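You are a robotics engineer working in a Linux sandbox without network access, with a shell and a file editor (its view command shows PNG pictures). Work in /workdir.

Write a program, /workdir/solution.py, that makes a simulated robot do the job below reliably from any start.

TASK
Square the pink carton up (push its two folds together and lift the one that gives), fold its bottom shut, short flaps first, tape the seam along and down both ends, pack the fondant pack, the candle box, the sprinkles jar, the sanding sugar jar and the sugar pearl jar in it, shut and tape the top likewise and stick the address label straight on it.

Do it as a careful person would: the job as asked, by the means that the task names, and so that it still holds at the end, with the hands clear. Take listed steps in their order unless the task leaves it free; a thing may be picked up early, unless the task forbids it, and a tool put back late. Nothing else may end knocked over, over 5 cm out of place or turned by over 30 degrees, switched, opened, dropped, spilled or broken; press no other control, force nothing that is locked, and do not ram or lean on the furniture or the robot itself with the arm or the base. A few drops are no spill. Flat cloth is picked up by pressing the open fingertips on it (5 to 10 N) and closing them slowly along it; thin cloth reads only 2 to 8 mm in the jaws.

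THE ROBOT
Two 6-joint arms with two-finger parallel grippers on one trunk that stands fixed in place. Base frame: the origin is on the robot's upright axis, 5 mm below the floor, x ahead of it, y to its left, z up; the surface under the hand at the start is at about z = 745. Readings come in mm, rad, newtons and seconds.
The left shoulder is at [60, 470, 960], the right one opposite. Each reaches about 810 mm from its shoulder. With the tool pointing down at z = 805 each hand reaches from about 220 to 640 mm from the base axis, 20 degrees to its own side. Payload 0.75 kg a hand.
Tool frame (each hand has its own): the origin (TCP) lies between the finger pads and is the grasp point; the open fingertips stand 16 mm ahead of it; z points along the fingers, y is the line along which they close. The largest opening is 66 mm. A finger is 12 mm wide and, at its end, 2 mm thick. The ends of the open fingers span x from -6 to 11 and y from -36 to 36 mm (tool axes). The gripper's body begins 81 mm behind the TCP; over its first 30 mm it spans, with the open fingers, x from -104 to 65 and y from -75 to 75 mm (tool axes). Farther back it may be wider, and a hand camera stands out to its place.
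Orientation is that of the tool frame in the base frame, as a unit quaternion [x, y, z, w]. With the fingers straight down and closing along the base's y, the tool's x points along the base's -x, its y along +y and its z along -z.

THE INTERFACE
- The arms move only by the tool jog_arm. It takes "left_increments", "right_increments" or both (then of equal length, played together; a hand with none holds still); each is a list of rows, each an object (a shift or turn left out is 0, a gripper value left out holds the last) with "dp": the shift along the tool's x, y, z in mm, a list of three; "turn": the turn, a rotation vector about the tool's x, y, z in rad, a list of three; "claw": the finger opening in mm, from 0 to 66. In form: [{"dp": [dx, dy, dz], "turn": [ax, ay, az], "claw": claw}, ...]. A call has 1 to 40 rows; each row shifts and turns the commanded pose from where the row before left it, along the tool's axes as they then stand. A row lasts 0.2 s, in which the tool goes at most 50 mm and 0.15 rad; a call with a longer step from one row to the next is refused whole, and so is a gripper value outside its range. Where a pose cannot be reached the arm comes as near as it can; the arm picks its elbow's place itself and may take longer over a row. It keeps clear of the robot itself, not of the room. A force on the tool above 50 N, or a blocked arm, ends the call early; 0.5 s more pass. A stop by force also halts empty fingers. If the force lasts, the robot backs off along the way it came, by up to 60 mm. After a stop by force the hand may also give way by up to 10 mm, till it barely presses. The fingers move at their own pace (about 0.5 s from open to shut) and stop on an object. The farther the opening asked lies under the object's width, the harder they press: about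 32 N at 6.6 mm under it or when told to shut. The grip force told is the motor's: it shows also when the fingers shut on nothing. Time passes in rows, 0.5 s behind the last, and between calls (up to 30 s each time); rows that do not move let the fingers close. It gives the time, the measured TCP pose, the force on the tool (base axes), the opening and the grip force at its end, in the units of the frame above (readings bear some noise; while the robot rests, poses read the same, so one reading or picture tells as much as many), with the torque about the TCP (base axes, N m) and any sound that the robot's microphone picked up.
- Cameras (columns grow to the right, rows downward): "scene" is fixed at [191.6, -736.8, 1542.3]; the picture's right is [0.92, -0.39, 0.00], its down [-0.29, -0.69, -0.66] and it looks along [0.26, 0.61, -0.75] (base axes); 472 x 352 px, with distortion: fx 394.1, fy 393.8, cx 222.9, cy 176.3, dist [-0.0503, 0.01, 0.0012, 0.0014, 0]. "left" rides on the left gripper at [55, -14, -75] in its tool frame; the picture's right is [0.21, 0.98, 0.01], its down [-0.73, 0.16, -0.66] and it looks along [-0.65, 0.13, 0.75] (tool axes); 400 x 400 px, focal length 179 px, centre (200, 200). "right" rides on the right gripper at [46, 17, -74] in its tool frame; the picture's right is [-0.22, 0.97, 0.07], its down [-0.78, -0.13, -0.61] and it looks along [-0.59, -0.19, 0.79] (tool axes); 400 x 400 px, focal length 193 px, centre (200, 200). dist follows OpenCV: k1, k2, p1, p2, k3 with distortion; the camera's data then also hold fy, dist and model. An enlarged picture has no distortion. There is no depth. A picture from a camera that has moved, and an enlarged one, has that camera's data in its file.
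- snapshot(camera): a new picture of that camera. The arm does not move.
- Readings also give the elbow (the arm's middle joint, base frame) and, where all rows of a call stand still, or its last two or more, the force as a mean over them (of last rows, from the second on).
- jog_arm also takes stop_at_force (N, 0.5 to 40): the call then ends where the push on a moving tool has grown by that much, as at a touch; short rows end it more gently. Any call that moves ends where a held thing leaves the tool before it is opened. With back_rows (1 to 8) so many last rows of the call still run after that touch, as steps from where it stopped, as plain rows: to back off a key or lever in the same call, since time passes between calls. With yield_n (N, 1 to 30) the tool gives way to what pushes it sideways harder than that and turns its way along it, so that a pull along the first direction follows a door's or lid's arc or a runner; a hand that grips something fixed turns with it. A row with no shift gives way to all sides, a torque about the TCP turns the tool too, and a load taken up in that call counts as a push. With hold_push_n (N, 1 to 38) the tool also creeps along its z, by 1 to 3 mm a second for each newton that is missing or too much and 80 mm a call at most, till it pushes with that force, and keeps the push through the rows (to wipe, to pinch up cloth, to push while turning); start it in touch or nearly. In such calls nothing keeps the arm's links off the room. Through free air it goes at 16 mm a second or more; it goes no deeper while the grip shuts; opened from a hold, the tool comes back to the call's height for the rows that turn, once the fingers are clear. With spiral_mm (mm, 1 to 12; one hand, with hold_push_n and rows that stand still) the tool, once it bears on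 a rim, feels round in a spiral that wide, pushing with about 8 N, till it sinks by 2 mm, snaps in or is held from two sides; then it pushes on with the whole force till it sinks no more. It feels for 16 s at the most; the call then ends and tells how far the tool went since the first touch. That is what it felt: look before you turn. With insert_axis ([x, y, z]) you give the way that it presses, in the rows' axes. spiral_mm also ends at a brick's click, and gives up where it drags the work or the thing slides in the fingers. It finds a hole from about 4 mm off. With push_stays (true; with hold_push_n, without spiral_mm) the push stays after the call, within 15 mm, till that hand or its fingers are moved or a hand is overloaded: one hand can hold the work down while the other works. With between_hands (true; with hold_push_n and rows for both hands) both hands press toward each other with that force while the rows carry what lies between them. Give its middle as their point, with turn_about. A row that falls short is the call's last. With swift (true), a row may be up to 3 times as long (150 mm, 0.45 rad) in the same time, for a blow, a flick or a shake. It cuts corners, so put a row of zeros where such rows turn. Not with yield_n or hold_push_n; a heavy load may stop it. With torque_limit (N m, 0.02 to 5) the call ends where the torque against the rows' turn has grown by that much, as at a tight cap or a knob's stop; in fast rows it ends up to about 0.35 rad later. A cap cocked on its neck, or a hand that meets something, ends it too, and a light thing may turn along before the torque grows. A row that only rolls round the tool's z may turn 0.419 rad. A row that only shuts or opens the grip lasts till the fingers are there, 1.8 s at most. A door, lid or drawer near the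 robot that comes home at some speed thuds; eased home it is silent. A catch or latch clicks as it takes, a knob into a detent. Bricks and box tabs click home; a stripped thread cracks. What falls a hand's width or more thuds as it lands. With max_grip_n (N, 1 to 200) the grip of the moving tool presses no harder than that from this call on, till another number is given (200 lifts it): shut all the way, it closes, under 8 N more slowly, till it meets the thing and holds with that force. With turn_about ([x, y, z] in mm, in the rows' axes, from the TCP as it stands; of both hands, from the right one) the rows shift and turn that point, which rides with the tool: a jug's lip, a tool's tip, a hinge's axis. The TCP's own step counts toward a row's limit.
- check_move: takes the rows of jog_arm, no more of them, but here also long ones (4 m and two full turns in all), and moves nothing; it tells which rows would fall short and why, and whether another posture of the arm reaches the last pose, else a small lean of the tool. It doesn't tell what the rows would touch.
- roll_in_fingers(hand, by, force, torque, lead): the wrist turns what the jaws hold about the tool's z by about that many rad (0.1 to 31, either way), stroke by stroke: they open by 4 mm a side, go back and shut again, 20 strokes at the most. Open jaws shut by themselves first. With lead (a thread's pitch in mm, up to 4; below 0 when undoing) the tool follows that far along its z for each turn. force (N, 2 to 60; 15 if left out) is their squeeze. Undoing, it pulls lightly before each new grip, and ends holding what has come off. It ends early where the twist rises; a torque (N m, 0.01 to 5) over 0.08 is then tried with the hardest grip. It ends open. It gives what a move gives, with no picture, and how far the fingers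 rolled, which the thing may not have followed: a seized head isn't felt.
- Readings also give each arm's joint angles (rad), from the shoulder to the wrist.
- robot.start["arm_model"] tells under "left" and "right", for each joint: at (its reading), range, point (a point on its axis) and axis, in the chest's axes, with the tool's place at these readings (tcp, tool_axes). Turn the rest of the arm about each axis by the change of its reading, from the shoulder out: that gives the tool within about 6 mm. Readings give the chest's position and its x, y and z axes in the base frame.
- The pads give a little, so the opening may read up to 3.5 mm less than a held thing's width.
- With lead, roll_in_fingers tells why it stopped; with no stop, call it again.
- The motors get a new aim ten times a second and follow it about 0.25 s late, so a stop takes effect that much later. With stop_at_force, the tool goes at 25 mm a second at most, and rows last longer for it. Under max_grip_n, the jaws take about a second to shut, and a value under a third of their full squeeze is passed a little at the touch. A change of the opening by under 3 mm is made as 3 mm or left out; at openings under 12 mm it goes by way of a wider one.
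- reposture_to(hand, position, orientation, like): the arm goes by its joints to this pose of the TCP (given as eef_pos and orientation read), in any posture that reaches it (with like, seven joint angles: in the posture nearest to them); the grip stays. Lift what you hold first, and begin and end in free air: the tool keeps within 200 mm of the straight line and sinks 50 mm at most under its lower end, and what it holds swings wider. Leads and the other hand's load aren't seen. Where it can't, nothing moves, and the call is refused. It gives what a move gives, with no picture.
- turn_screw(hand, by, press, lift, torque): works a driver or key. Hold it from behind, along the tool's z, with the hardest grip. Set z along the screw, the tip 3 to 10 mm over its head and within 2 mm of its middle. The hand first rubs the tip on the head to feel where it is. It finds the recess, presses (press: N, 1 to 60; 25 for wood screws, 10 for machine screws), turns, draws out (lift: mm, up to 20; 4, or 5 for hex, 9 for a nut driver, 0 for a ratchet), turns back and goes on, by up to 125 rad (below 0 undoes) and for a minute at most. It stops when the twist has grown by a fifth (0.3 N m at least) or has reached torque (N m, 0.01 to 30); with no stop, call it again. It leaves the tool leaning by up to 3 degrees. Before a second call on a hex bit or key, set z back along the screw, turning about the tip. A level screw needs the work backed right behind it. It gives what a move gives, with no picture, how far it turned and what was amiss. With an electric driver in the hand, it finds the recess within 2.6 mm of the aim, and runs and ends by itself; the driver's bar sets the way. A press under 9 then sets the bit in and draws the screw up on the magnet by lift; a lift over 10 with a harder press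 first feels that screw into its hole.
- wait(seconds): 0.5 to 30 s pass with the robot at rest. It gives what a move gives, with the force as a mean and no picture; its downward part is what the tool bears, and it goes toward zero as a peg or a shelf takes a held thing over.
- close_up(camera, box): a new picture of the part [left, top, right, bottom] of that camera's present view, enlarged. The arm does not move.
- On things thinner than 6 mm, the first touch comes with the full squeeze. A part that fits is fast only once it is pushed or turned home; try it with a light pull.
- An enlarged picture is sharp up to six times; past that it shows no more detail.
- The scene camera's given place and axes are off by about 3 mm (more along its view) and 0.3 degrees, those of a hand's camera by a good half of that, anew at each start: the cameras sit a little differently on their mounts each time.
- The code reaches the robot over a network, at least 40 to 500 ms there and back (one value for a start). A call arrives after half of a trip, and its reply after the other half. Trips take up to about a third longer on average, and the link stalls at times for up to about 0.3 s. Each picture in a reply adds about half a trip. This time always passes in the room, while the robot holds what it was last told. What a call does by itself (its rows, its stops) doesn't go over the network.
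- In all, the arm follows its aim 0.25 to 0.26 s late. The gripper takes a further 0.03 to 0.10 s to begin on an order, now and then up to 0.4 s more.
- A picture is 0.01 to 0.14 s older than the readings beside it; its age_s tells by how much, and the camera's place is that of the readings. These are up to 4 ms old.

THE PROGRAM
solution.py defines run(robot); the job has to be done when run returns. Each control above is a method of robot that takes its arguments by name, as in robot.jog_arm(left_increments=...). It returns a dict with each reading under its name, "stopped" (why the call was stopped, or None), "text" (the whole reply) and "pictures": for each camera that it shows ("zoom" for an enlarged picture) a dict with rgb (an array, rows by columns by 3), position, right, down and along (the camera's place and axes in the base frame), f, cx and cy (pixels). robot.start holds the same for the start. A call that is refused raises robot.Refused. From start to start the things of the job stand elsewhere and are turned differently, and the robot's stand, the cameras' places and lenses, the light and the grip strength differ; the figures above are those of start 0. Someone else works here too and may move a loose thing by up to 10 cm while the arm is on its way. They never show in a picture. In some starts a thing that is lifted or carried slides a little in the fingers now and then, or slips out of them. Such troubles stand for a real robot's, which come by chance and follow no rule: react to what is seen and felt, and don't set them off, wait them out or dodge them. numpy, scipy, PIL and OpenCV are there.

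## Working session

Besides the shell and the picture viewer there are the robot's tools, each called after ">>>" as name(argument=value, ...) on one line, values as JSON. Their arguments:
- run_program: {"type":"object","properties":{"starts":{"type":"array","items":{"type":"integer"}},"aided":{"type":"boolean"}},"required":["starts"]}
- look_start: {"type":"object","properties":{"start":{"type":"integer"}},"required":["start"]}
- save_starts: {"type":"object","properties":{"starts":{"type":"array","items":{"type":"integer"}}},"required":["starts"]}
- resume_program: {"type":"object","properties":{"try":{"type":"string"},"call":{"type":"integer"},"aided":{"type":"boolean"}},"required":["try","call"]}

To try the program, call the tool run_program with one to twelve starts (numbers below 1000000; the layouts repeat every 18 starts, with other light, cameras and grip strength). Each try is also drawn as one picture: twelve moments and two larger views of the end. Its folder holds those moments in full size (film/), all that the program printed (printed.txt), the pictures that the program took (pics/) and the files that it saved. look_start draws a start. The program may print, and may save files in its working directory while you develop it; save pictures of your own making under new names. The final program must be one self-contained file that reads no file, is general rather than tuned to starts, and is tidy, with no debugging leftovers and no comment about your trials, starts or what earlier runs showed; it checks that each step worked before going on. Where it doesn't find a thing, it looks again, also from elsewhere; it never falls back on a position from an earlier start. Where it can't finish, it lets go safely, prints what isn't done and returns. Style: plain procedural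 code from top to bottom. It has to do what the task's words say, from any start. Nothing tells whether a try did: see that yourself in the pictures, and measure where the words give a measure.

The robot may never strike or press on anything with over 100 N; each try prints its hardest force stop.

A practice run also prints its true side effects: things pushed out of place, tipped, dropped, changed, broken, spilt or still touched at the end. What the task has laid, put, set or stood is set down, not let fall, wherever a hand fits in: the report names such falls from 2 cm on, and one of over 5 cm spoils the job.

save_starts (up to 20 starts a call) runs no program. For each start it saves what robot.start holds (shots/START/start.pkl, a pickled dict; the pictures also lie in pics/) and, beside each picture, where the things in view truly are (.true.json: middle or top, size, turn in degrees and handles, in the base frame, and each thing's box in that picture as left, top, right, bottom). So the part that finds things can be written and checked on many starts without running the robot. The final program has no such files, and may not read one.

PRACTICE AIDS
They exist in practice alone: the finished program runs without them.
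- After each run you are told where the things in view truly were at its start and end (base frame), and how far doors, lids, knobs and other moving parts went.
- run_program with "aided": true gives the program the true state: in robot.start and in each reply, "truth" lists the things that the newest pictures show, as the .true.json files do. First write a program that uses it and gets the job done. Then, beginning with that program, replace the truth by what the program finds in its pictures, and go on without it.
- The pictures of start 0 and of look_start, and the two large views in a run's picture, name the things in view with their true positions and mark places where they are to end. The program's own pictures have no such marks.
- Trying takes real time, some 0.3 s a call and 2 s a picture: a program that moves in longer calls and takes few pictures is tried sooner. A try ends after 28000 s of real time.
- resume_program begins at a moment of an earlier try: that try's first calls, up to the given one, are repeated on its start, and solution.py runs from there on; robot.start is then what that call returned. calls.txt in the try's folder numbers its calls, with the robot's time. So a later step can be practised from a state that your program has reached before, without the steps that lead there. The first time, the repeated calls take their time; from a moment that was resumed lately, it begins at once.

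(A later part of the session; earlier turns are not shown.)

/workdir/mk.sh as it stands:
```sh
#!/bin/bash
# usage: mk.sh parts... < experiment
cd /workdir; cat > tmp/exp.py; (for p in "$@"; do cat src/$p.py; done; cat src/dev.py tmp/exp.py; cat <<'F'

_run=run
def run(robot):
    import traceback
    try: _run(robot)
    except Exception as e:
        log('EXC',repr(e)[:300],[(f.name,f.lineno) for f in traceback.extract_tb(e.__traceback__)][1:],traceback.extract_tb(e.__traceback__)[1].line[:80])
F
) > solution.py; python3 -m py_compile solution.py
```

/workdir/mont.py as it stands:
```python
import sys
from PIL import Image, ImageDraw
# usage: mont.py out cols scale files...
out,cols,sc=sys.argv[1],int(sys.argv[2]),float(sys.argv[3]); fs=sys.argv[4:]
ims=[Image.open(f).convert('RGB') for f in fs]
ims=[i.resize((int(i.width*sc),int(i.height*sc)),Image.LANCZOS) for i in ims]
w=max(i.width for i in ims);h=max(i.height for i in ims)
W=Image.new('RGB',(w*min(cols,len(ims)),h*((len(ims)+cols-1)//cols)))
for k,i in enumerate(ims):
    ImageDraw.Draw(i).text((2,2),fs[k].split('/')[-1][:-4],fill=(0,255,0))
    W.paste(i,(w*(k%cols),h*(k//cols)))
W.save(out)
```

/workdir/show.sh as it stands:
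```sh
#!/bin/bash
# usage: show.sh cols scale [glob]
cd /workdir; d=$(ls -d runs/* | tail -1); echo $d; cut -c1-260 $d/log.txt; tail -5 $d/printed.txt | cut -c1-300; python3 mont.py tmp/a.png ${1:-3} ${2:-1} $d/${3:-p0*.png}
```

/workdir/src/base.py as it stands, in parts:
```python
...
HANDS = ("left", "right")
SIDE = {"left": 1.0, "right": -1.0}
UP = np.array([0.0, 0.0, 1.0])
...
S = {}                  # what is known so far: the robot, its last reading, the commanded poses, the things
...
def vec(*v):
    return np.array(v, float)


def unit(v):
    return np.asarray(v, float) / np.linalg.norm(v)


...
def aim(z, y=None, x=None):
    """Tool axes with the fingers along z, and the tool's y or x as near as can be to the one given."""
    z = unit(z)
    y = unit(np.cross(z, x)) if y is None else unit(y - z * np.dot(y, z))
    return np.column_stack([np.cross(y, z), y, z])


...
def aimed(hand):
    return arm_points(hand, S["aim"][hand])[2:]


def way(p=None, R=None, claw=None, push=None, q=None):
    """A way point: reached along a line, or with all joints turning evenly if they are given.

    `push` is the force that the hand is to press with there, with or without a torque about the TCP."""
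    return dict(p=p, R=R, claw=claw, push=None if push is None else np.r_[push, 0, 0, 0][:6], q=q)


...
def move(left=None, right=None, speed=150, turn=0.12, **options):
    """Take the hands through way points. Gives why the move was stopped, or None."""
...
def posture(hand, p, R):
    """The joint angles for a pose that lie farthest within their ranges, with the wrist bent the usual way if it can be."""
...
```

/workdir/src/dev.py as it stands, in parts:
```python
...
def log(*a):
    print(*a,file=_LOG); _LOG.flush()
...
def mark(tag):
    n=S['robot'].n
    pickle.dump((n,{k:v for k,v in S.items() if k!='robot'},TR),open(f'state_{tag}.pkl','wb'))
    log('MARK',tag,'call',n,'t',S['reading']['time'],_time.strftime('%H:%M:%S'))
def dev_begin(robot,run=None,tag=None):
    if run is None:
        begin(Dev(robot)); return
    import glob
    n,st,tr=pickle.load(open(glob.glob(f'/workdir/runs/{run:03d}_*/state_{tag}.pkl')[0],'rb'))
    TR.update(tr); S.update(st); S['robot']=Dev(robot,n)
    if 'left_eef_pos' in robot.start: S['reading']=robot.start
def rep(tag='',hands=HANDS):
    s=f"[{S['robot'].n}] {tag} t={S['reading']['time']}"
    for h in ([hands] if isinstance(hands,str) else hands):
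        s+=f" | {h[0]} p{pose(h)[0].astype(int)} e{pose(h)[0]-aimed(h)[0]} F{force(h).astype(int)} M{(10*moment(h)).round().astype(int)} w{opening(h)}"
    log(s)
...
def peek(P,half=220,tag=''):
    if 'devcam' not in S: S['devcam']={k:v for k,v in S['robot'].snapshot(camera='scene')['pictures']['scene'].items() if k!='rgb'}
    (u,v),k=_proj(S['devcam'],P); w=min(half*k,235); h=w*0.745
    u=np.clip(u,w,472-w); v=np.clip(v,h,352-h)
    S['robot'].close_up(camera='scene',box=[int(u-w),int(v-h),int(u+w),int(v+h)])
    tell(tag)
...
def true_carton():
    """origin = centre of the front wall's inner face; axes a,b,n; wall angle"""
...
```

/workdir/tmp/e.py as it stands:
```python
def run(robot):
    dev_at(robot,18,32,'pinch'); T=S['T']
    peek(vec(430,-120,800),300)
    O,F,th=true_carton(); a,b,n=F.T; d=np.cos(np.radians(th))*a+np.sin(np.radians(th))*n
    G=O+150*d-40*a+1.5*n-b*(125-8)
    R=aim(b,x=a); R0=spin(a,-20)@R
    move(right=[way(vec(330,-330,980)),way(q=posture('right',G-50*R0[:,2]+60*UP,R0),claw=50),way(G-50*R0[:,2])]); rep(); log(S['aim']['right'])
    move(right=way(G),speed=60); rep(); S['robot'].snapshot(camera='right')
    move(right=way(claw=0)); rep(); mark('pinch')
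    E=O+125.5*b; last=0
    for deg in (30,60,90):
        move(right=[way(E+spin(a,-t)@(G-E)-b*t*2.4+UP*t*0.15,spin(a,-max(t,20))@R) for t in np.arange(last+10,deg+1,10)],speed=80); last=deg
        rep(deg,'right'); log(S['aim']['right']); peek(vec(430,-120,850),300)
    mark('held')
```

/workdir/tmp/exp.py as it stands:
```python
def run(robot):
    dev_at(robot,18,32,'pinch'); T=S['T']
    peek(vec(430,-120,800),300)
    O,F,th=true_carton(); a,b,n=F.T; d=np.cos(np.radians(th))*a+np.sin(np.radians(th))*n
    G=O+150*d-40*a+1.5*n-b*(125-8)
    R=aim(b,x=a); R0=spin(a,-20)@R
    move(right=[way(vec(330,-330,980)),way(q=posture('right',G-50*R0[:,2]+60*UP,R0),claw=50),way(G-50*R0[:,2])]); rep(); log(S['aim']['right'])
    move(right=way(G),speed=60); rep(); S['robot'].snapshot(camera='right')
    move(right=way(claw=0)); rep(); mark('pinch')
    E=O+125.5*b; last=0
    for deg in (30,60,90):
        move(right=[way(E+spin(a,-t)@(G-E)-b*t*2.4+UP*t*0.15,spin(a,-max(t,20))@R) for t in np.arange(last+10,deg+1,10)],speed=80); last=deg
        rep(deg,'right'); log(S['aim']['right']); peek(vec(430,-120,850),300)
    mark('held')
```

View /workdir/tmp/a.png

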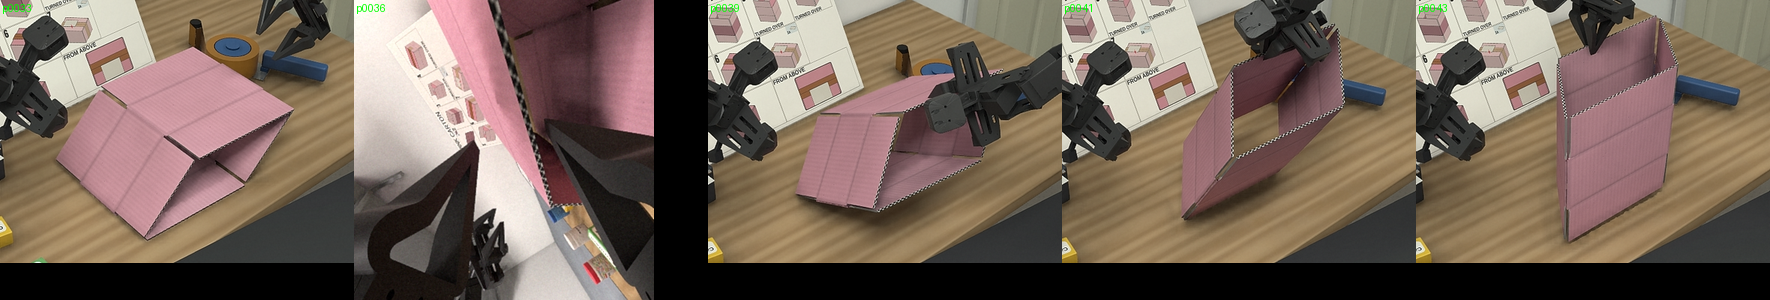

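```bash
cd /workdir && ./mk.sh base <<'E'
def run(robot):
    dev_begin(robot,21,'held'); T=S['T']
    p,R=aimed('right'); move(right=way(p-22*UP+vec(0,50,0)),speed=60); rep(); peek(vec(430,-80,870),280)
    O,F,th=true_carton(); a,b,n=F.T; d=np.cos(np.radians(th))*a+np.sin(np.radians(th))*n
    Hc=O+150*d-110*a-47*b   # left/back corner at the hinge height
    def geo(th):
        d=np.cos(np.radians(th))*a+np.sin(np.radians(th))*n; return Hc-75*d,np.cross(b,d),d
    def tip(deg,th,r=55,tilt=45):
        H,inw,d=geo(th); t=np.radians(deg); R=aim(np.tan(np.radians(tilt))*inw-UP,y=d if 0 else -d)
        return way(H+r*(np.cos(t)*UP+np.sin(t)*inw)+4*(np.sin(t)*UP-np.cos(t)*inw)-16*R[:,2],R,0)
    w=tip(-25,th); mark('stand')
    move(left=[way(vec(400,200,1020),claw=0),way(q=posture('left',w['p'],w['R']))]); log(S['aim']['left'])
    for deg in (20,45,70,90):
        move(left=[tip(deg-10,th),tip(deg,th)],speed=50); rep(deg); peek(vec(430,-80,870),280)
    move(left=[tip(x,th) for x in (60,30,0)],speed=80); peek(vec(430,-80,870),280)
E
python3 dry.py 21 43
```

```text
EXC Failed('the right arm does not reach [468. -78. 976.]') [('run', 343), ('move', 204), ('plan_rows', 189), ('leg', 178)] p,R=aimed('right'); move(right=way(p-22*UP+vec(0,50,0)),speed=60); rep(); peek(v
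```

>>> resume_program(try="021_start6", call=43, aided=true)

```text
start 6: the program ran to its end; ended at 75 s after 0 calls; force stops 0; side effects: order carton back bottom is still touched; picture: runs/022_start6/film.png
truly, at the start (base frame, mm): pink carton middle [432.0, -75.0, 740.0], turned -91.0 degrees; fondant pack middle [306.0, 216.0, 754.0], turned 5.0 degrees; pink carton inside top [387.0, -74.0, 817.0], turned -91.0 degrees; candle box middle [445.0, 245.0, 751.0], turned 86.0 degrees; sprinkles jar middle [333.0, 128.0, 772.0], turned -109.0 degrees; sanding sugar jar middle [458.0, 92.0, 772.0], turned 113.0 degrees; sugar pearl jar middle [368.0, 320.0, 772.0], turned 46.0 degrees; address label middle [582.0, 206.0, 813.0], turned -80.0 degrees; pink carton left bottom flap middle [348.0, -38.0, 747.0], turned to 0.0 degrees (shut 90.0, open 0.0); pink carton front bottom flap middle [343.0, -73.0, 740.0], turned to 0.0 degrees (shut 90.0, open 0.0); pink carton back bottom flap middle [339.0, -223.0, 749.0], turned to 0.0 degrees (shut 90.0, open 0.0); pink carton left wall middle [433.0, -40.0, 747.0], turned to 2.0 degrees (shut 90.0, open 0.0); pink carton back wall middle [428.0, -225.0, 749.0], turned to 178.0 degrees (shut 90.0, open 0.0); pink carton left top flap middle [518.0, -42.0, 747.0], turned to 0.0 degrees (shut 90.0, open 0.0); pink carton front top flap middle [521.0, -78.0, 740.0], turned to 0.0 degrees (shut 90.0, open 0.0); label feeder middle [608.0, 210.0, 776.0], turned -80.0 degrees
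truly, at the end (base frame, mm): pink carton middle [336.0, -99.0, 881.0], turned -86.0 degrees; fondant pack middle [306.0, 216.0, 754.0], turned 5.0 degrees; pink carton inside top [411.0, -92.0, 927.0], turned -86.0 degrees; candle box middle [445.0, 245.0, 751.0], turned 86.0 degrees; sprinkles jar middle [292.0, 340.0, 772.0], turned -108.0 degrees; sugar pearl jar middle [368.0, 320.0, 772.0], turned 46.0 degrees; address label middle [582.0, 206.0, 813.0], turned -80.0 degrees; pink carton back bottom flap middle [467.0, -170.0, 976.0], turned to -1.6 degrees (shut 90.0, open 0.0); pink carton back wall middle [469.0, -174.0, 888.0], turned to 124.3 degrees (shut 90.0, open 0.0); pink carton right bottom flap middle [406.0, -244.0, 974.0], turned to -0.0 degrees (shut 90.0, open 0.0); pink carton left bottom flap middle [394.0, -22.0, 964.0], turned to 0.0 degrees (shut 90.0, open 0.0); pink carton front bottom flap middle [333.0, -95.0, 969.0], turned to -0.0 degrees (shut 90.0, open 0.0); pink carton left wall middle [396.0, -25.0, 879.0], turned to 55.7 degrees (shut 90.0, open 0.0); pink carton right wall middle [409.0, -248.0, 889.0], turned to 55.7 degrees (shut 90.0, open 0.0); pink carton left top flap middle [398.0, -29.0, 794.0], turned to -0.2 degrees (shut 90.0, open 0.0); pink carton back top flap middle [471.0, -178.0, 799.0], turned to 0.1 degrees (shut 90.0, open 0.0)
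truly, parts that move: pink carton left bottom flap turns from 90 (shut) to 0 (open) degrees: 0 at the start, 0 to 0 on the way, 0 at the end; pink carton front bottom flap turns from 90 (shut) to 0 (open) degrees: 0 at the start, 0 to 0 on the way, -0 at the end; pink carton back bottom flap turns from 90 (shut) to 0 (open) degrees: 0 at the start, -7.2 to 0.1 on the way, -1.6 at the end; pink carton left wall turns from 90 (shut) to 0 (open) degrees: 2 at the start, 2 to 106.2 on the way, 55.7 at the end; pink carton back wall turns from 90 (shut) to 0 (open) degrees: 178 at the start, 73.8 to 178 on the way, 124.3 at the end; pink carton left top flap turns from 90 (shut) to 0 (open) degrees: 0 at the start, -0.2 to 0 on the way, -0.2 at the end; pink carton front top flap turns from 90 (shut) to 0 (open) degrees: 0 at the start, 0 to 0 on the way, 0 at the end; pink carton right wall turns from 90 (shut) to 0 (open) degrees: 106.2 at the start, 38 to 106.2 on the way, 55.7 at the end
```

```bash
cd /workdir && ./show.sh 3 1
```

```text
runs/022_start6
EXC Failed('the right arm does not reach [468. -78. 976.]') [('run', 343), ('move', 204), ('plan_rows', 189), ('leg', 178)] p,R=aimed('right'); move(right=way(p-22*UP+vec(0,50,0)),speed=60); rep(); peek(vTraceback (most recent call last):
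  File "/workdir/mont.py", line 5, in <module>
    ims=[Image.open(f).convert('RGB') for f in fs]
         ~~~~~~~~~~^^^
    fp = builtins.open(filename, "rb")
FileNotFoundError: [Errno 2] No such file or directory: 'runs/022_start6/p0*.png'
```

View /workdir/tmp/a.png

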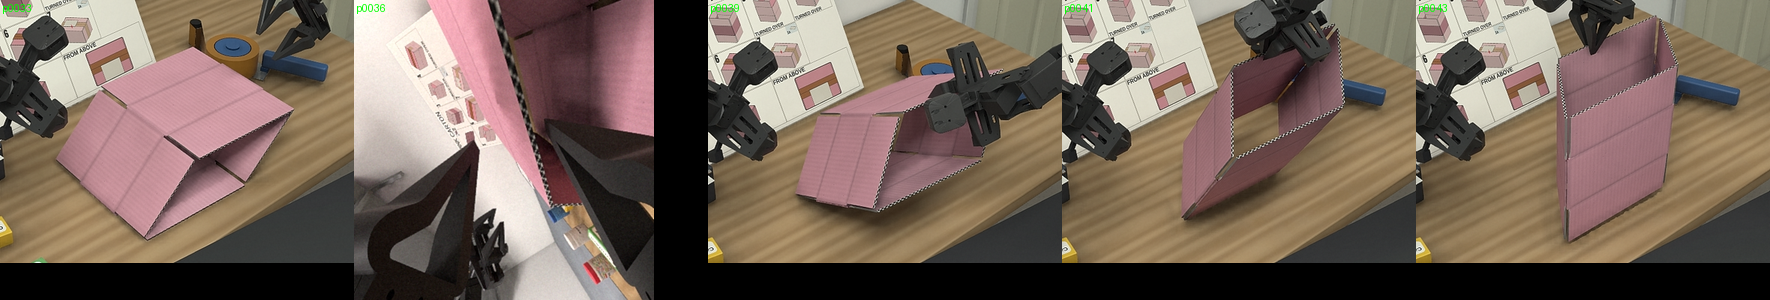

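```bash
cd /workdir && sed 's/+vec(0,50,0)//' tmp/exp.py > tmp/e.py; ./mk.sh base < tmp/e.py; python3 dry.py 21 43
```

```text
dry ok
```

>>> resume_program(try="021_start6", call=43, aided=true)

```text
start 6: the program ran to its end; ended at 92 s after 13 calls; force stops 0; side effects: order carton back bottom is still touched; picture: runs/023_start6/film.png
truly, at the start (base frame, mm): pink carton middle [432.0, -75.0, 740.0], turned -91.0 degrees; fondant pack middle [306.0, 216.0, 754.0], turned 5.0 degrees; pink carton inside top [387.0, -74.0, 817.0], turned -91.0 degrees; candle box middle [445.0, 245.0, 751.0], turned 86.0 degrees; sprinkles jar middle [333.0, 128.0, 772.0], turned -109.0 degrees; sanding sugar jar middle [458.0, 92.0, 772.0], turned 113.0 degrees; sugar pearl jar middle [368.0, 320.0, 772.0], turned 46.0 degrees; address label middle [582.0, 206.0, 813.0], turned -80.0 degrees; pink carton left bottom flap middle [348.0, -38.0, 747.0], turned to 0.0 degrees (shut 90.0, open 0.0); pink carton front bottom flap middle [343.0, -73.0, 740.0], turned to 0.0 degrees (shut 90.0, open 0.0); pink carton back bottom flap middle [339.0, -223.0, 749.0], turned to 0.0 degrees (shut 90.0, open 0.0); pink carton left wall middle [433.0, -40.0, 747.0], turned to 2.0 degrees (shut 90.0, open 0.0); pink carton back wall middle [428.0, -225.0, 749.0], turned to 178.0 degrees (shut 90.0, open 0.0); pink carton left top flap middle [518.0, -42.0, 747.0], turned to 0.0 degrees (shut 90.0, open 0.0); pink carton front top flap middle [521.0, -78.0, 740.0], turned to 0.0 degrees (shut 90.0, open 0.0); label feeder middle [608.0, 210.0, 776.0], turned -80.0 degrees
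truly, at the end (base frame, mm): pink carton middle [327.0, -111.0, 868.0], turned -86.0 degrees; fondant pack middle [306.0, 216.0, 754.0], turned 5.0 degrees; pink carton inside top [405.0, -105.0, 911.0], turned -86.0 degrees; candle box middle [445.0, 245.0, 751.0], turned 86.0 degrees; sprinkles jar middle [292.0, 340.0, 772.0], turned -108.0 degrees; sanding sugar jar middle [462.0, 351.0, 772.0], turned 113.0 degrees; sugar pearl jar middle [368.0, 320.0, 772.0], turned 46.0 degrees; address label middle [582.0, 206.0, 813.0], turned -80.0 degrees; pink carton left bottom flap middle [392.0, -29.0, 950.0], turned to 1.5 degrees (shut 90.0, open 0.0); pink carton back bottom flap middle [470.0, -169.0, 955.0], turned to 0.8 degrees (shut 90.0, open 0.0); pink carton left wall middle [391.0, -29.0, 866.0], turned to 62.5 degrees (shut 90.0, open 0.0); pink carton front bottom flap middle [329.0, -110.0, 957.0], turned to -0.0 degrees (shut 90.0, open 0.0); pink carton back wall middle [469.0, -170.0, 866.0], turned to 117.5 degrees (shut 90.0, open 0.0); pink carton right bottom flap middle [407.0, -251.0, 954.0], turned to -0.0 degrees (shut 90.0, open 0.0); pink carton right wall middle [406.0, -252.0, 869.0], turned to 62.5 degrees (shut 90.0, open 0.0); pink carton left top flap middle [389.0, -30.0, 781.0], turned to -0.2 degrees (shut 90.0, open 0.0)
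truly, parts that move: pink carton left bottom flap turns from 90 (shut) to 0 (open) degrees: 0 at the start, 0 to 3.2 on the way, 1.5 at the end; pink carton front bottom flap turns from 90 (shut) to 0 (open) degrees: 0 at the start, 0 to 0 on the way, -0 at the end; pink carton back bottom flap turns from 90 (shut) to 0 (open) degrees: 0 at the start, -1.6 to 1.2 on the way, 0.8 at the end; pink carton left wall turns from 90 (shut) to 0 (open) degrees: 2 at the start, 2 to 91.6 on the way, 62.5 at the end; pink carton back wall turns from 90 (shut) to 0 (open) degrees: 178 at the start, 88.4 to 178 on the way, 117.5 at the end; pink carton left top flap turns from 90 (shut) to 0 (open) degrees: 0 at the start, -0.2 to 0 on the way, -0.2 at the end; pink carton front top flap turns from 90 (shut) to 0 (open) degrees: 0 at the start, 0 to 0 on the way, 0 at the end; pink carton right bottom flap turns from 90 (shut) to 0 (open) degrees: -0 at the start, -0 to -0 on the way, -0 at the end
```

```bash
cd /workdir && ./show.sh 3 1
```

```text
runs/023_start6
[44]  t=76.3 | l p[434 115 945] e[ -6.    4.9 -10. ] F[-1  0 -6] M[ 0 -1  0] w40.0 | r p[ 465 -127  983] e[-2.5  0.4  7.6] F[9 9 9] M[1 2 0] w2.5
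[45]  TRUE bbf=1 fbf=-0 lbf=0 rbf=-0 btf=0 ltf=-0 bw=124 lw=56 rw=56 carton:[335 -95 868] y-86 t91 inside:[412 -89 911] y-86 tNone
MARK stand call 45 t 76.3 11:40:18
[0.7 0.7 1.  0.8 1.4 1.6]
[47] 20 t=84.8 | l p[397 -18 976] e[ 4.6  6.7 -0.8] F[-14  13  -2] M[ 0  1 -1] w0.0 | r p[ 466 -127  983] e[-2.2  0.3  7.3] F[7 6 8] M[2 1 0] w2.5
[48]  TRUE bbf=1 fbf=-0 lbf=2 rbf=-0 btf=0 ltf=-0 bw=113 lw=67 rw=67 carton:[ 323 -123  869] y-86 t91 inside:[ 400 -116  912] y-86 tNone
[49] 45 t=86.4 | l p[388 -35 965] e[ 5.9  7.4 -0.5] F[-3  5  0] M[ 0  1 -1] w0.0 | r p[ 466 -127  983] e[-2.   0.1  7.2] F[6 5 7] M[2 1 1] w2.5
[50]  TRUE bbf=1 fbf=-0 lbf=3 rbf=-0 btf=0 ltf=-0 bw=100 lw=80 rw=80 carton:[ 316 -156  869] y-85 t91 inside:[ 393 -149  912] y-85 tNone
[51] 70 t=88.0 | l p[382 -48 948] e[7.1 6.8 0.6] F[-4  7  1] M[1 1 0] w0.0 | r p[ 466 -127  983] e[-1.8 -0.1  7.3] F[8 6 8] M[2 1 1] w2.5
[52]  TRUE bbf=1 fbf=-0 lbf=3 rbf=-0 btf=0 ltf=-0 bw=91 lw=89 rw=89 carton:[ 316 -180  870] y-85 t91 inside:[ 393 -173  913] y-85 tNone
[53] 90 t=89.4 | l p[381 -52 934] e[8.4 6.9 5.2] F[ 4 -1  4] M[2 1 0] w0.0 | r p[ 466 -128  983] e[-1.7 -0.3  7.2] F[7 5 7] M[2 1 1] w2.5
[54]  TRUE bbf=1 fbf=-0 lbf=3 rbf=-0 btf=1 ltf=-0 bw=88 lw=92 rw=92 carton:[ 317 -188  869] y-85 t91 inside:[ 394 -180  912] y-85 tNone
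[56]  TRUE bbf=1 fbf=-0 lbf=2 rbf=-0 btf=1 ltf=-0 bw=118 lw=62 rw=62 carton:[ 327 -111  868] y-86 t91 inside:[ 405 -105  911] y-86 tNone
```

View /workdir/tmp/a.png

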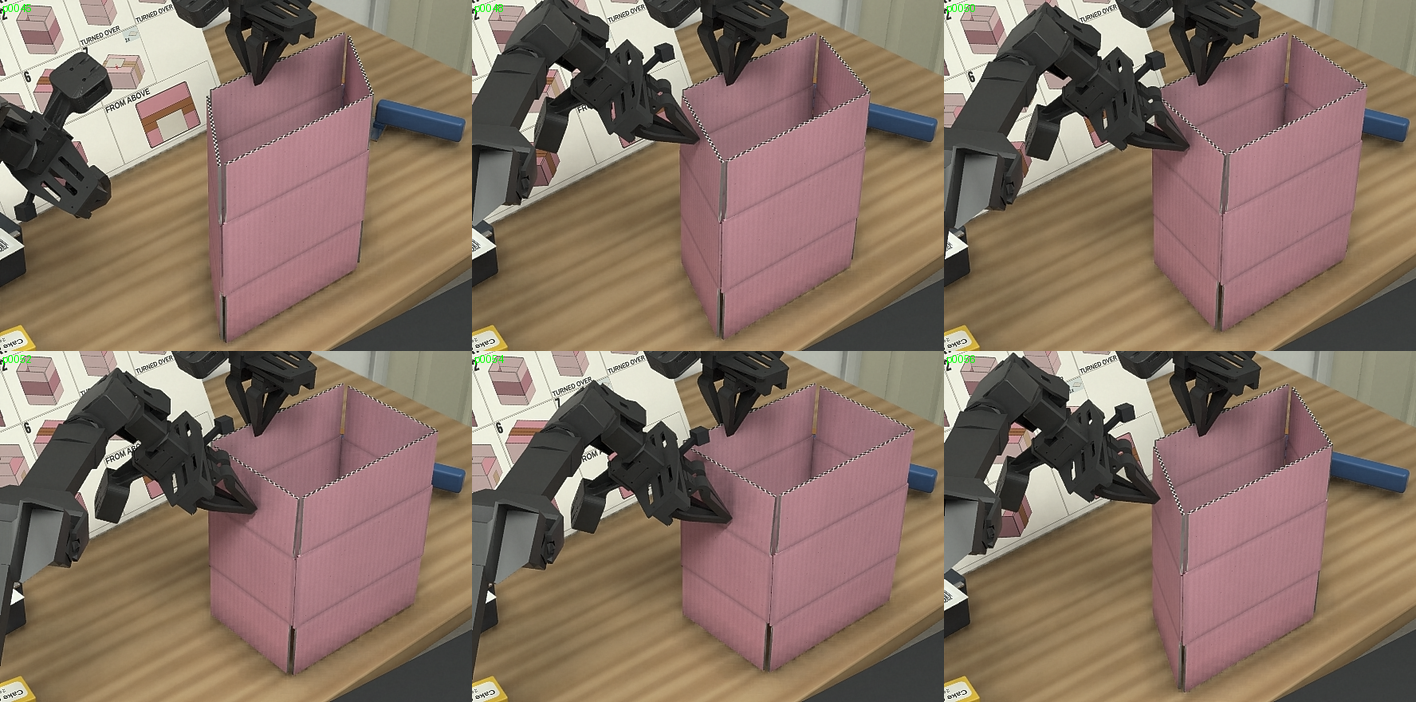

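```bash
cd /workdir && ./mk.sh base <<'E'
def run(robot):
    dev_begin(robot,23,'stand'); T=S['T']
    O,F,th=true_carton(); a,b,n=F.T; d=np.cos(np.radians(th))*a+np.sin(np.radians(th))*n
    p,R=aimed('right'); move(right=[way(claw=30),way(p+60*UP-60*vec(0,1,0)),way(p+60*UP-220*vec(0,1,0),claw=0)])
    M=O+75*d-47*b; inw=np.cross(b,d)
    def tip(h,deg,r=55,tilt=45,s=-30):
        g=SIDE[h]; H=M-g*110*a-g*s*d; t=np.radians(deg); R=aim(np.tan(np.radians(tilt))*inw*g-UP,y=-d)
        return way(H+r*(np.cos(t)*UP+np.sin(t)*inw*g)+4*(np.sin(t)*UP-np.cos(t)*inw*g)-16*R[:,2],R,0)
    w={h:tip(h,-30) for h in HANDS}
    move(left=[way(vec(400,200,1020),claw=0)])
    move(**{h:way(q=posture(h,w[h]['p'],w[h]['R'])) for h in HANDS})
    for deg in (10,30,50,70,90):
        move(**{h:[tip(h,deg-10),tip(h,deg)] for h in HANDS},speed=50); rep(deg); peek(vec(430,-100,870),280)
    mark('in')
    move(**{h:[tip(h,x) for x in (60,30,0)] for h in HANDS},speed=80); peek(vec(430,-100,870),280)
E
python3 dry.py 23 45
```

```text
dry ok
```

>>> resume_program(try="023_start6", call=45, aided=true)

```text
start 6: the program ran to its end; ended at 96 s after 15 calls; force stops 0; side effects: none; picture: runs/024_start6/film.png
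truly, at the start (base frame, mm): pink carton middle [432.0, -75.0, 740.0], turned -91.0 degrees; fondant pack middle [306.0, 216.0, 754.0], turned 5.0 degrees; pink carton inside top [387.0, -74.0, 817.0], turned -91.0 degrees; candle box middle [445.0, 245.0, 751.0], turned 86.0 degrees; sprinkles jar middle [333.0, 128.0, 772.0], turned -109.0 degrees; sanding sugar jar middle [458.0, 92.0, 772.0], turned 113.0 degrees; sugar pearl jar middle [368.0, 320.0, 772.0], turned 46.0 degrees; address label middle [582.0, 206.0, 813.0], turned -80.0 degrees; pink carton left bottom flap middle [348.0, -38.0, 747.0], turned to 0.0 degrees (shut 90.0, open 0.0); pink carton front bottom flap middle [343.0, -73.0, 740.0], turned to 0.0 degrees (shut 90.0, open 0.0); pink carton back bottom flap middle [339.0, -223.0, 749.0], turned to 0.0 degrees (shut 90.0, open 0.0); pink carton left wall middle [433.0, -40.0, 747.0], turned to 2.0 degrees (shut 90.0, open 0.0); pink carton back wall middle [428.0, -225.0, 749.0], turned to 178.0 degrees (shut 90.0, open 0.0); pink carton left top flap middle [518.0, -42.0, 747.0], turned to 0.0 degrees (shut 90.0, open 0.0); pink carton front top flap middle [521.0, -78.0, 740.0], turned to 0.0 degrees (shut 90.0, open 0.0); label feeder middle [608.0, 210.0, 776.0], turned -80.0 degrees
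truly, at the end (base frame, mm): pink carton middle [322.0, -120.0, 865.0], turned -53.0 degrees; fondant pack middle [306.0, 216.0, 754.0], turned 5.0 degrees; candle box middle [445.0, 245.0, 751.0], turned 86.0 degrees; sprinkles jar middle [292.0, 340.0, 772.0], turned -108.0 degrees; sanding sugar jar middle [462.0, 351.0, 772.0], turned 113.0 degrees; sugar pearl jar middle [368.0, 320.0, 772.0], turned 46.0 degrees; address label middle [582.0, 206.0, 813.0], turned -80.0 degrees; pink carton right bottom flap middle [464.0, -220.0, 950.0], turned to 0.8 degrees (shut 90.0, open 0.0); pink carton left bottom flap middle [332.0, -42.0, 950.0], turned to 0.3 degrees (shut 90.0, open 0.0); pink carton back bottom flap middle [473.0, -142.0, 954.0], turned to -0.1 degrees (shut 90.0, open 0.0); pink carton front bottom flap middle [322.0, -120.0, 954.0], turned to -0.3 degrees (shut 90.0, open 0.0); pink carton left wall middle [332.0, -42.0, 865.0], turned to 43.5 degrees (shut 90.0, open 0.0); pink carton right wall middle [464.0, -221.0, 865.0], turned to 43.5 degrees (shut 90.0, open 0.0); pink carton back wall middle [473.0, -142.0, 865.0], turned to 136.5 degrees (shut 90.0, open 0.0); pink carton left top flap middle [332.0, -41.0, 780.0], turned to -0.2 degrees (shut 90.0, open 0.0); pink carton right top flap middle [464.0, -221.0, 780.0], turned to 0.3 degrees (shut 90.0, open 0.0)
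truly, parts that move: pink carton left bottom flap turns from 90 (shut) to 0 (open) degrees: 0 at the start, 0 to 0.9 on the way, 0.3 at the end; pink carton front bottom flap turns from 90 (shut) to 0 (open) degrees: 0 at the start, -0.3 to 0 on the way, -0.3 at the end; pink carton back bottom flap turns from 90 (shut) to 0 (open) degrees: 0 at the start, -1.6 to 1.2 on the way, -0.1 at the end; pink carton left wall turns from 90 (shut) to 0 (open) degrees: 2 at the start, 2 to 55.9 on the way, 43.5 at the end; pink carton back wall turns from 90 (shut) to 0 (open) degrees: 178 at the start, 124.1 to 178 on the way, 136.5 at the end; pink carton left top flap turns from 90 (shut) to 0 (open) degrees: 0 at the start, -0.2 to 0 on the way, -0.2 at the end; pink carton front top flap turns from 90 (shut) to 0 (open) degrees: 0 at the start, 0 to 0 on the way, -0 at the end; pink carton right bottom flap turns from 90 (shut) to 0 (open) degrees: -0 at the start, -0 to 0.9 on the way, 0.8 at the end
```

```bash
cd /workdir && ./show.sh 3 1
```

```text
runs/024_start6
[49] 10 t=88.2 | l p[429 -25 978] e[ 5.5  6.2 -0.5] F[-16  15  -4] M[-2 -1  0] w0.0 | r p[ 374 -234  985] e[-6.7 -3.9  2.3] F[-5 -4  0] M[-1  0  1] w0.0
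[50]  TRUE bbf=1 fbf=-0 lbf=1 rbf=0 ltf=-0 rtf=0 bw=127 lw=53 rw=53 carton:[ 334 -102  865] y-78 t90 inside:[409 -87 909] y-78 tNone
[51] 30 t=89.6 | l p[419 -41 972] e[ 4.4  6.4 -1.4] F[-13  14  -3] M[ 0  0 -2] w0.0 | r p[ 383 -219  980] e[-7.1 -5.   2.6] F[-5 -5 -1] M[-1  0  2] w0.0
[52]  TRUE bbf=1 fbf=-0 lbf=1 rbf=1 ltf=-0 rtf=0 bw=136 lw=44 rw=44 carton:[ 331 -119  865] y-59 t90 inside:[396 -79 909] y-59 tNone
[53] 50 t=91.0 | l p[410 -54 963] e[4.2 6.7 0. ] F[-12  13  -2] M[ 0  1 -2] w0.0 | r p[ 393 -205  970] e[-4.4 -4.4  4.8] F[-6 -4  1] M[0 2 1] w0.0
[54]  TRUE bbf=1 fbf=-0 lbf=1 rbf=1 ltf=-0 rtf=0 bw=145 lw=35 rw=35 carton:[ 327 -114  865] y-50 t90 inside:[386 -64 909] y-50 tNone
[55] 70 t=92.4 | l p[408 -65 950] e[7.1 4.9 3.1] F[ 8 -8  3] M[0 1 0] w0.0 | r p[ 400 -196  957] e[-3.  -4.6  7.5] F[-3 -3  3] M[0 1 0] w0.0
[56]  TRUE bbf=0 fbf=-0 lbf=0 rbf=1 ltf=-0 rtf=0 bw=153 lw=27 rw=27 carton:[ 332 -106  865] y-49 t90 inside:[389 -55 909] y-49 tNone
[57] 90 t=93.8 | l p[407 -68 925] e[ 8.5  6.  -3.1] F[ 13 -11   2] M[0 2 0] w0.0 | r p[ 406 -192  940] e[ 0.5 -4.   9.8] F[-1 -1  5] M[0 1 1] w0.0
[58]  TRUE bbf=-0 fbf=-0 lbf=0 rbf=1 ftf=-0 ltf=-0 bw=156 lw=24 rw=24 carton:[ 335 -104  865] y-46 t90 inside:[390 -51 909] y-46 tNone
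MARK in call 58 t 93.8 11:41:45
[60]  TRUE bbf=-0 fbf=-0 lbf=0 rbf=1 ltf=-0 rtf=0 bw=136 lw=44 rw=44 carton:[ 322 -120  865] y-53 t90 inside:[384 -74 909] y-53 tNone
```

View /workdir/tmp/a.png

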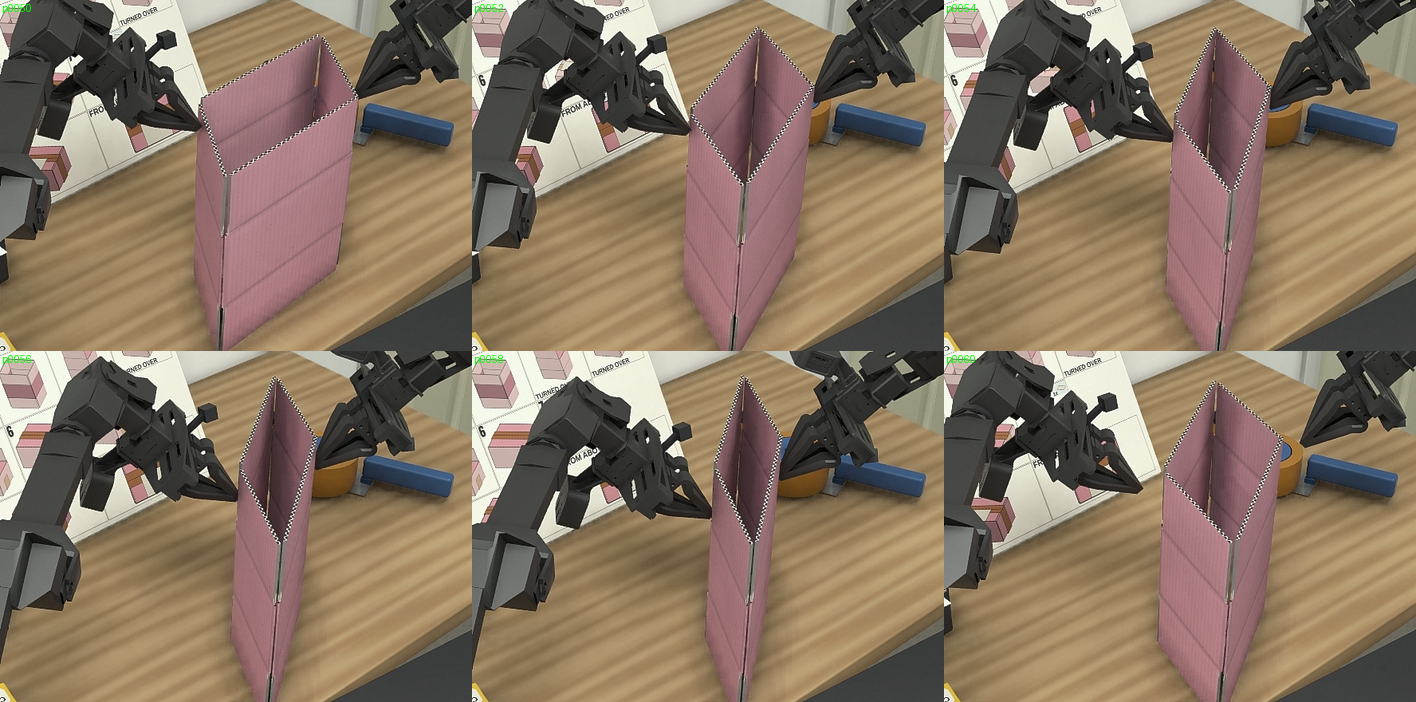

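```bash
cd /workdir && ./mk.sh base <<'E'
def run(robot):
    dev_begin(robot,23,'stand'); T=S['T']
    O,F,th=true_carton(); a,b,n=F.T; d=np.cos(np.radians(th))*a+np.sin(np.radians(th))*n
    p,R=aimed('right'); move(right=[way(claw=30),way(p+60*UP-60*vec(0,1,0)),way(p+60*UP-220*vec(0,1,0),claw=66)])
    M=O+75*d-47*b; a=unit(a*vec(1,1,0)); M[2]=T+172; S['M']=M; S['a']=a
    def tip(h,deg,r=55,tilt=45,back=0):
        g=SIDE[h]; H=M-g*(110+back)*a; t=np.radians(deg); R=aim(np.tan(np.radians(tilt))*a*g-UP,y=-n)
        return way(H+r*(np.cos(t)*UP+np.sin(t)*a*g)+4*(np.sin(t)*UP-np.cos(t)*a*g)-16*R[:,2],R,66)
    w={h:tip(h,0,back=45) for h in HANDS}
    move(left=[way(vec(400,200,1020),claw=66)])
    move(**{h:way(q=posture(h,w[h]['p'],w[h]['R'])) for h in HANDS})
    for deg in (0,15,30,50,70,90,110):
        move(**{h:[tip(h,deg-10),tip(h,deg)] for h in HANDS},speed=50); rep(deg); peek(vec(430,-100,870),280); mark(f'in{deg}')
    move(**{h:[tip(h,x) for x in (90,60,30,0,-30)] for h in HANDS},speed=80); peek(vec(430,-100,870),280)
E
python3 dry.py 23 45
```

```text
dry ok
```

>>> resume_program(try="023_start6", call=45, aided=true)

```text
start 6: the program ran to its end; ended at 101 s after 19 calls; force stops 0; side effects: none; picture: runs/025_start6/film.png
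truly, at the start (base frame, mm): pink carton middle [432.0, -75.0, 740.0], turned -91.0 degrees; fondant pack middle [306.0, 216.0, 754.0], turned 5.0 degrees; pink carton inside top [387.0, -74.0, 817.0], turned -91.0 degrees; candle box middle [445.0, 245.0, 751.0], turned 86.0 degrees; sprinkles jar middle [333.0, 128.0, 772.0], turned -109.0 degrees; sanding sugar jar middle [458.0, 92.0, 772.0], turned 113.0 degrees; sugar pearl jar middle [368.0, 320.0, 772.0], turned 46.0 degrees; address label middle [582.0, 206.0, 813.0], turned -80.0 degrees; pink carton left bottom flap middle [348.0, -38.0, 747.0], turned to 0.0 degrees (shut 90.0, open 0.0); pink carton front bottom flap middle [343.0, -73.0, 740.0], turned to 0.0 degrees (shut 90.0, open 0.0); pink carton back bottom flap middle [339.0, -223.0, 749.0], turned to 0.0 degrees (shut 90.0, open 0.0); pink carton left wall middle [433.0, -40.0, 747.0], turned to 2.0 degrees (shut 90.0, open 0.0); pink carton back wall middle [428.0, -225.0, 749.0], turned to 178.0 degrees (shut 90.0, open 0.0); pink carton left top flap middle [518.0, -42.0, 747.0], turned to 0.0 degrees (shut 90.0, open 0.0); pink carton front top flap middle [521.0, -78.0, 740.0], turned to 0.0 degrees (shut 90.0, open 0.0); label feeder middle [608.0, 210.0, 776.0], turned -80.0 degrees
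truly, at the end (base frame, mm): pink carton middle [333.0, -166.0, 865.0], turned -18.0 degrees; fondant pack middle [306.0, 216.0, 754.0], turned 5.0 degrees; pink carton inside top [356.0, -93.0, 909.0], turned -18.0 degrees; candle box middle [445.0, 245.0, 751.0], turned 86.0 degrees; sprinkles jar middle [292.0, 340.0, 772.0], turned -108.0 degrees; sanding sugar jar middle [462.0, 351.0, 772.0], turned 113.0 degrees; sugar pearl jar middle [368.0, 320.0, 772.0], turned 46.0 degrees; address label middle [582.0, 206.0, 813.0], turned -80.0 degrees; pink carton back bottom flap middle [464.0, -89.0, 954.0], turned to -0.1 degrees (shut 90.0, open 0.0); pink carton front bottom flap middle [333.0, -166.0, 954.0], turned to -0.1 degrees (shut 90.0, open 0.0); pink carton left bottom flap middle [293.0, -92.0, 950.0], turned to 0.6 degrees (shut 90.0, open 0.0); pink carton right bottom flap middle [504.0, -162.0, 950.0], turned to 1.1 degrees (shut 90.0, open 0.0); pink carton back wall middle [464.0, -89.0, 865.0], turned to 132.6 degrees (shut 90.0, open 0.0); pink carton left wall middle [293.0, -92.0, 865.0], turned to 47.4 degrees (shut 90.0, open 0.0); pink carton right wall middle [504.0, -163.0, 865.0], turned to 47.4 degrees (shut 90.0, open 0.0); pink carton back top flap middle [464.0, -89.0, 776.0], turned to 0.1 degrees (shut 90.0, open 0.0)
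truly, parts that move: pink carton left bottom flap turns from 90 (shut) to 0 (open) degrees: 0 at the start, 0 to 1.5 on the way, 0.6 at the end; pink carton front bottom flap turns from 90 (shut) to 0 (open) degrees: 0 at the start, -0.1 to 0 on the way, -0.1 at the end; pink carton back bottom flap turns from 90 (shut) to 0 (open) degrees: 0 at the start, -1.6 to 1.2 on the way, -0.1 at the end; pink carton left wall turns from 90 (shut) to 0 (open) degrees: 2 at the start, 2 to 57 on the way, 47.4 at the end; pink carton back wall turns from 90 (shut) to 0 (open) degrees: 178 at the start, 123 to 178 on the way, 132.6 at the end; pink carton left top flap turns from 90 (shut) to 0 (open) degrees: 0 at the start, -0.2 to 0 on the way, -0.2 at the end; pink carton front top flap turns from 90 (shut) to 0 (open) degrees: 0 at the start, -0.5 to 1.3 on the way, -0.5 at the end; pink carton right bottom flap turns from 90 (shut) to 0 (open) degrees: -0 at the start, -0 to 1.8 on the way, 1.1 at the end
```

```bash
cd /workdir && sed -i 's/cut -c1-260 $d\/log.txt/grep -v "^MARK" $d\/log.txt | cut -c1-260; grep "^MARK" $d\/log.txt | awk '"'"'{printf "%s=%s ",$2,$4}'"'"'/' show.sh; ./show.sh 4 0.9
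```

```text
runs/025_start6
[49] 0 t=89.2 | l p[395   1 976] e[ 1.1  7.6 -1.2] F[-7  9 -2] M[-1 -1  0] w65.9 | r p[ 405 -259  975] e[-5.3 -3.4 -1.5] F[ 0 -1 -3] M[-1  0  2] w65.9
[50]  TRUE bbf=1 fbf=-0 lbf=2 rbf=2 ltf=-0 rtf=0 bw=123 lw=57 rw=57 carton:[ 332 -109  865] y-76 t90 inside:[406 -90 909] y-76 tNone
[51] 15 t=90.6 | l p[397 -12 974] e[ 2.4  7.8 -2.1] F[-7 10 -2] M[-1 -1  0] w65.9 | r p[ 404 -245  977] e[-5.6 -3.7  0.8] F[-3 -2 -3] M[-1  0  2] w65.9
[52]  TRUE bbf=1 fbf=-0 lbf=2 rbf=2 ltf=-0 rtf=0 bw=123 lw=57 rw=57 carton:[ 331 -124  865] y-63 t90 inside:[400 -90 909] y-63 tNone
[53] 30 t=91.9 | l p[396 -26 969] e[ 0.6  7.7 -2.2] F[-8 10 -1] M[ 0  0 -1] w65.9 | r p[ 404 -232  976] e[-4.9 -3.6  4.2] F[-8 -3  0] M[-1  0  2] w65.9
[54]  TRUE bbf=1 fbf=-0 lbf=2 rbf=2 btf=0 ltf=-0 bw=126 lw=54 rw=54 carton:[ 326 -148  865] y-42 t90 inside:[377 -91 909] y-42 tNone
[55] 50 t=93.3 | l p[398 -43 958] e[ 1.4  6.4 -2.5] F[-8 11 -1] M[ 0  1 -1] w65.9 | r p[ 405 -215  968] e[-2.  -2.6  7.7] F[-1 -1  3] M[-1  0  1] w65.9
[56]  TRUE bbf=1 fbf=-0 lbf=2 rbf=2 btf=0 ltf=-0 bw=137 lw=43 rw=43 carton:[ 328 -158  865] y-23 t90 inside:[359 -88 909] y-23 tNone
[57] 70 t=94.8 | l p[400 -53 946] e[3.  6.8 2.1] F[-7 11  1] M[ 1  2 -1] w65.9 | r p[ 408 -205  953] e[ 0.9 -3.2  8.4] F[0 0 4] M[-1  1  0] w65.9
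[58]  TRUE bbf=0 fbf=-0 lbf=1 rbf=2 btf=0 ftf=1 bw=141 lw=39 rw=39 carton:[ 328 -157  865] y-18 t90 inside:[352 -84 909] y-18 tNone
[59] 90 t=96.1 | l p[402 -60 933] e[4.9 5.  6.9] F[2 0 5] M[ 1  2 -1] w65.9 | r p[ 407 -200  936] e[ 0.9 -2.7 10.6] F[0 0 4] M[0 1 0] w65.9
[60]  TRUE bbf=0 fbf=-0 lbf=1 rbf=2 btf=-0 ftf=1 bw=142 lw=38 rw=38 carton:[ 335 -164  865] y-14 t90 inside:[355 -90 909] y-14 tNone
[61] 110 t=97.6 | l p[404 -62 922] e[ 6.4  1.  15.3] F[1 0 8] M[ 0  4 -1] w65.9 | r p[ 408 -197  928] e[ 1.8  2.3 20.8] F[-3 -2 13] M[ 1 -2  0] w65.8
[62]  TRUE bbf=0 fbf=-0 lbf=1 rbf=2 btf=0 ftf=-0 bw=144 lw=36 rw=36 carton:[ 336 -162  865] y-14 t90 inside:[354 -87 909] y-14 tNone
[64]  TRUE bbf=-0 fbf=-0 lbf=1 rbf=1 btf=0 ltf=-0 bw=133 lw=47 rw=47 carton:[ 333 -166  865] y-18 t90 inside:[356 -93 909] y-18 tNone
in0=50 in15=52 in30=54 in50=56 in70=58 in90=60 in110=62 
```

View /workdir/tmp/a.png

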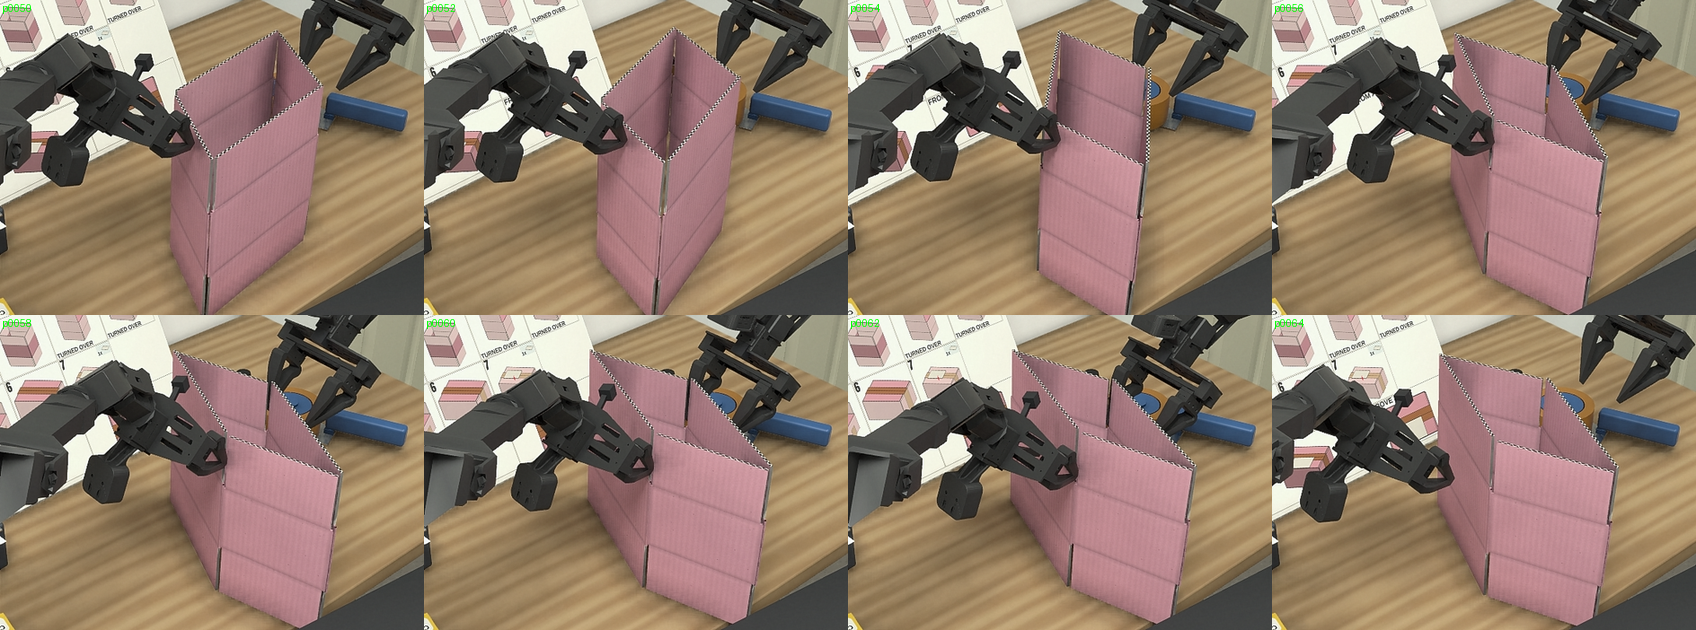

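```bash
cd /workdir && ./mk.sh base <<'E'
def run(robot):
    dev_begin(robot,23,'stand'); T=S['T']
    O,F,th=true_carton(); a,b,n=F.T; d=np.cos(np.radians(th))*a+np.sin(np.radians(th))*n
    a=unit(a*vec(1,1,0)); Hc=O+150*d-110*a-47*b; H=Hc-48*n; H[2]=T+172
    def tip(deg,r=55,tilt=55,back=0):
        t=np.radians(deg); R=aim(np.tan(np.radians(tilt))*a-UP,y=-n)
        return way(H-back*a+r*(np.cos(t)*UP+np.sin(t)*a)+4*(np.sin(t)*UP-np.cos(t)*a)-16*R[:,2],R,66)
    w=tip(0,back=75)
    move(left=[way(vec(400,200,1020),claw=66),way(q=posture('left',w['p'],w['R']))])
    for deg in (0,15,30,50,70,90,110):
        move(left=[tip(deg-10),tip(deg)],speed=50); rep(deg); peek(vec(430,-100,870),280); mark(f'in{deg}')
    move(left=[tip(x) for x in (90,60,30,0)]+[tip(0,back=60)],speed=80); peek(vec(430,-100,870),280)
E
python3 dry.py 23 45
```

```text
dry ok
```

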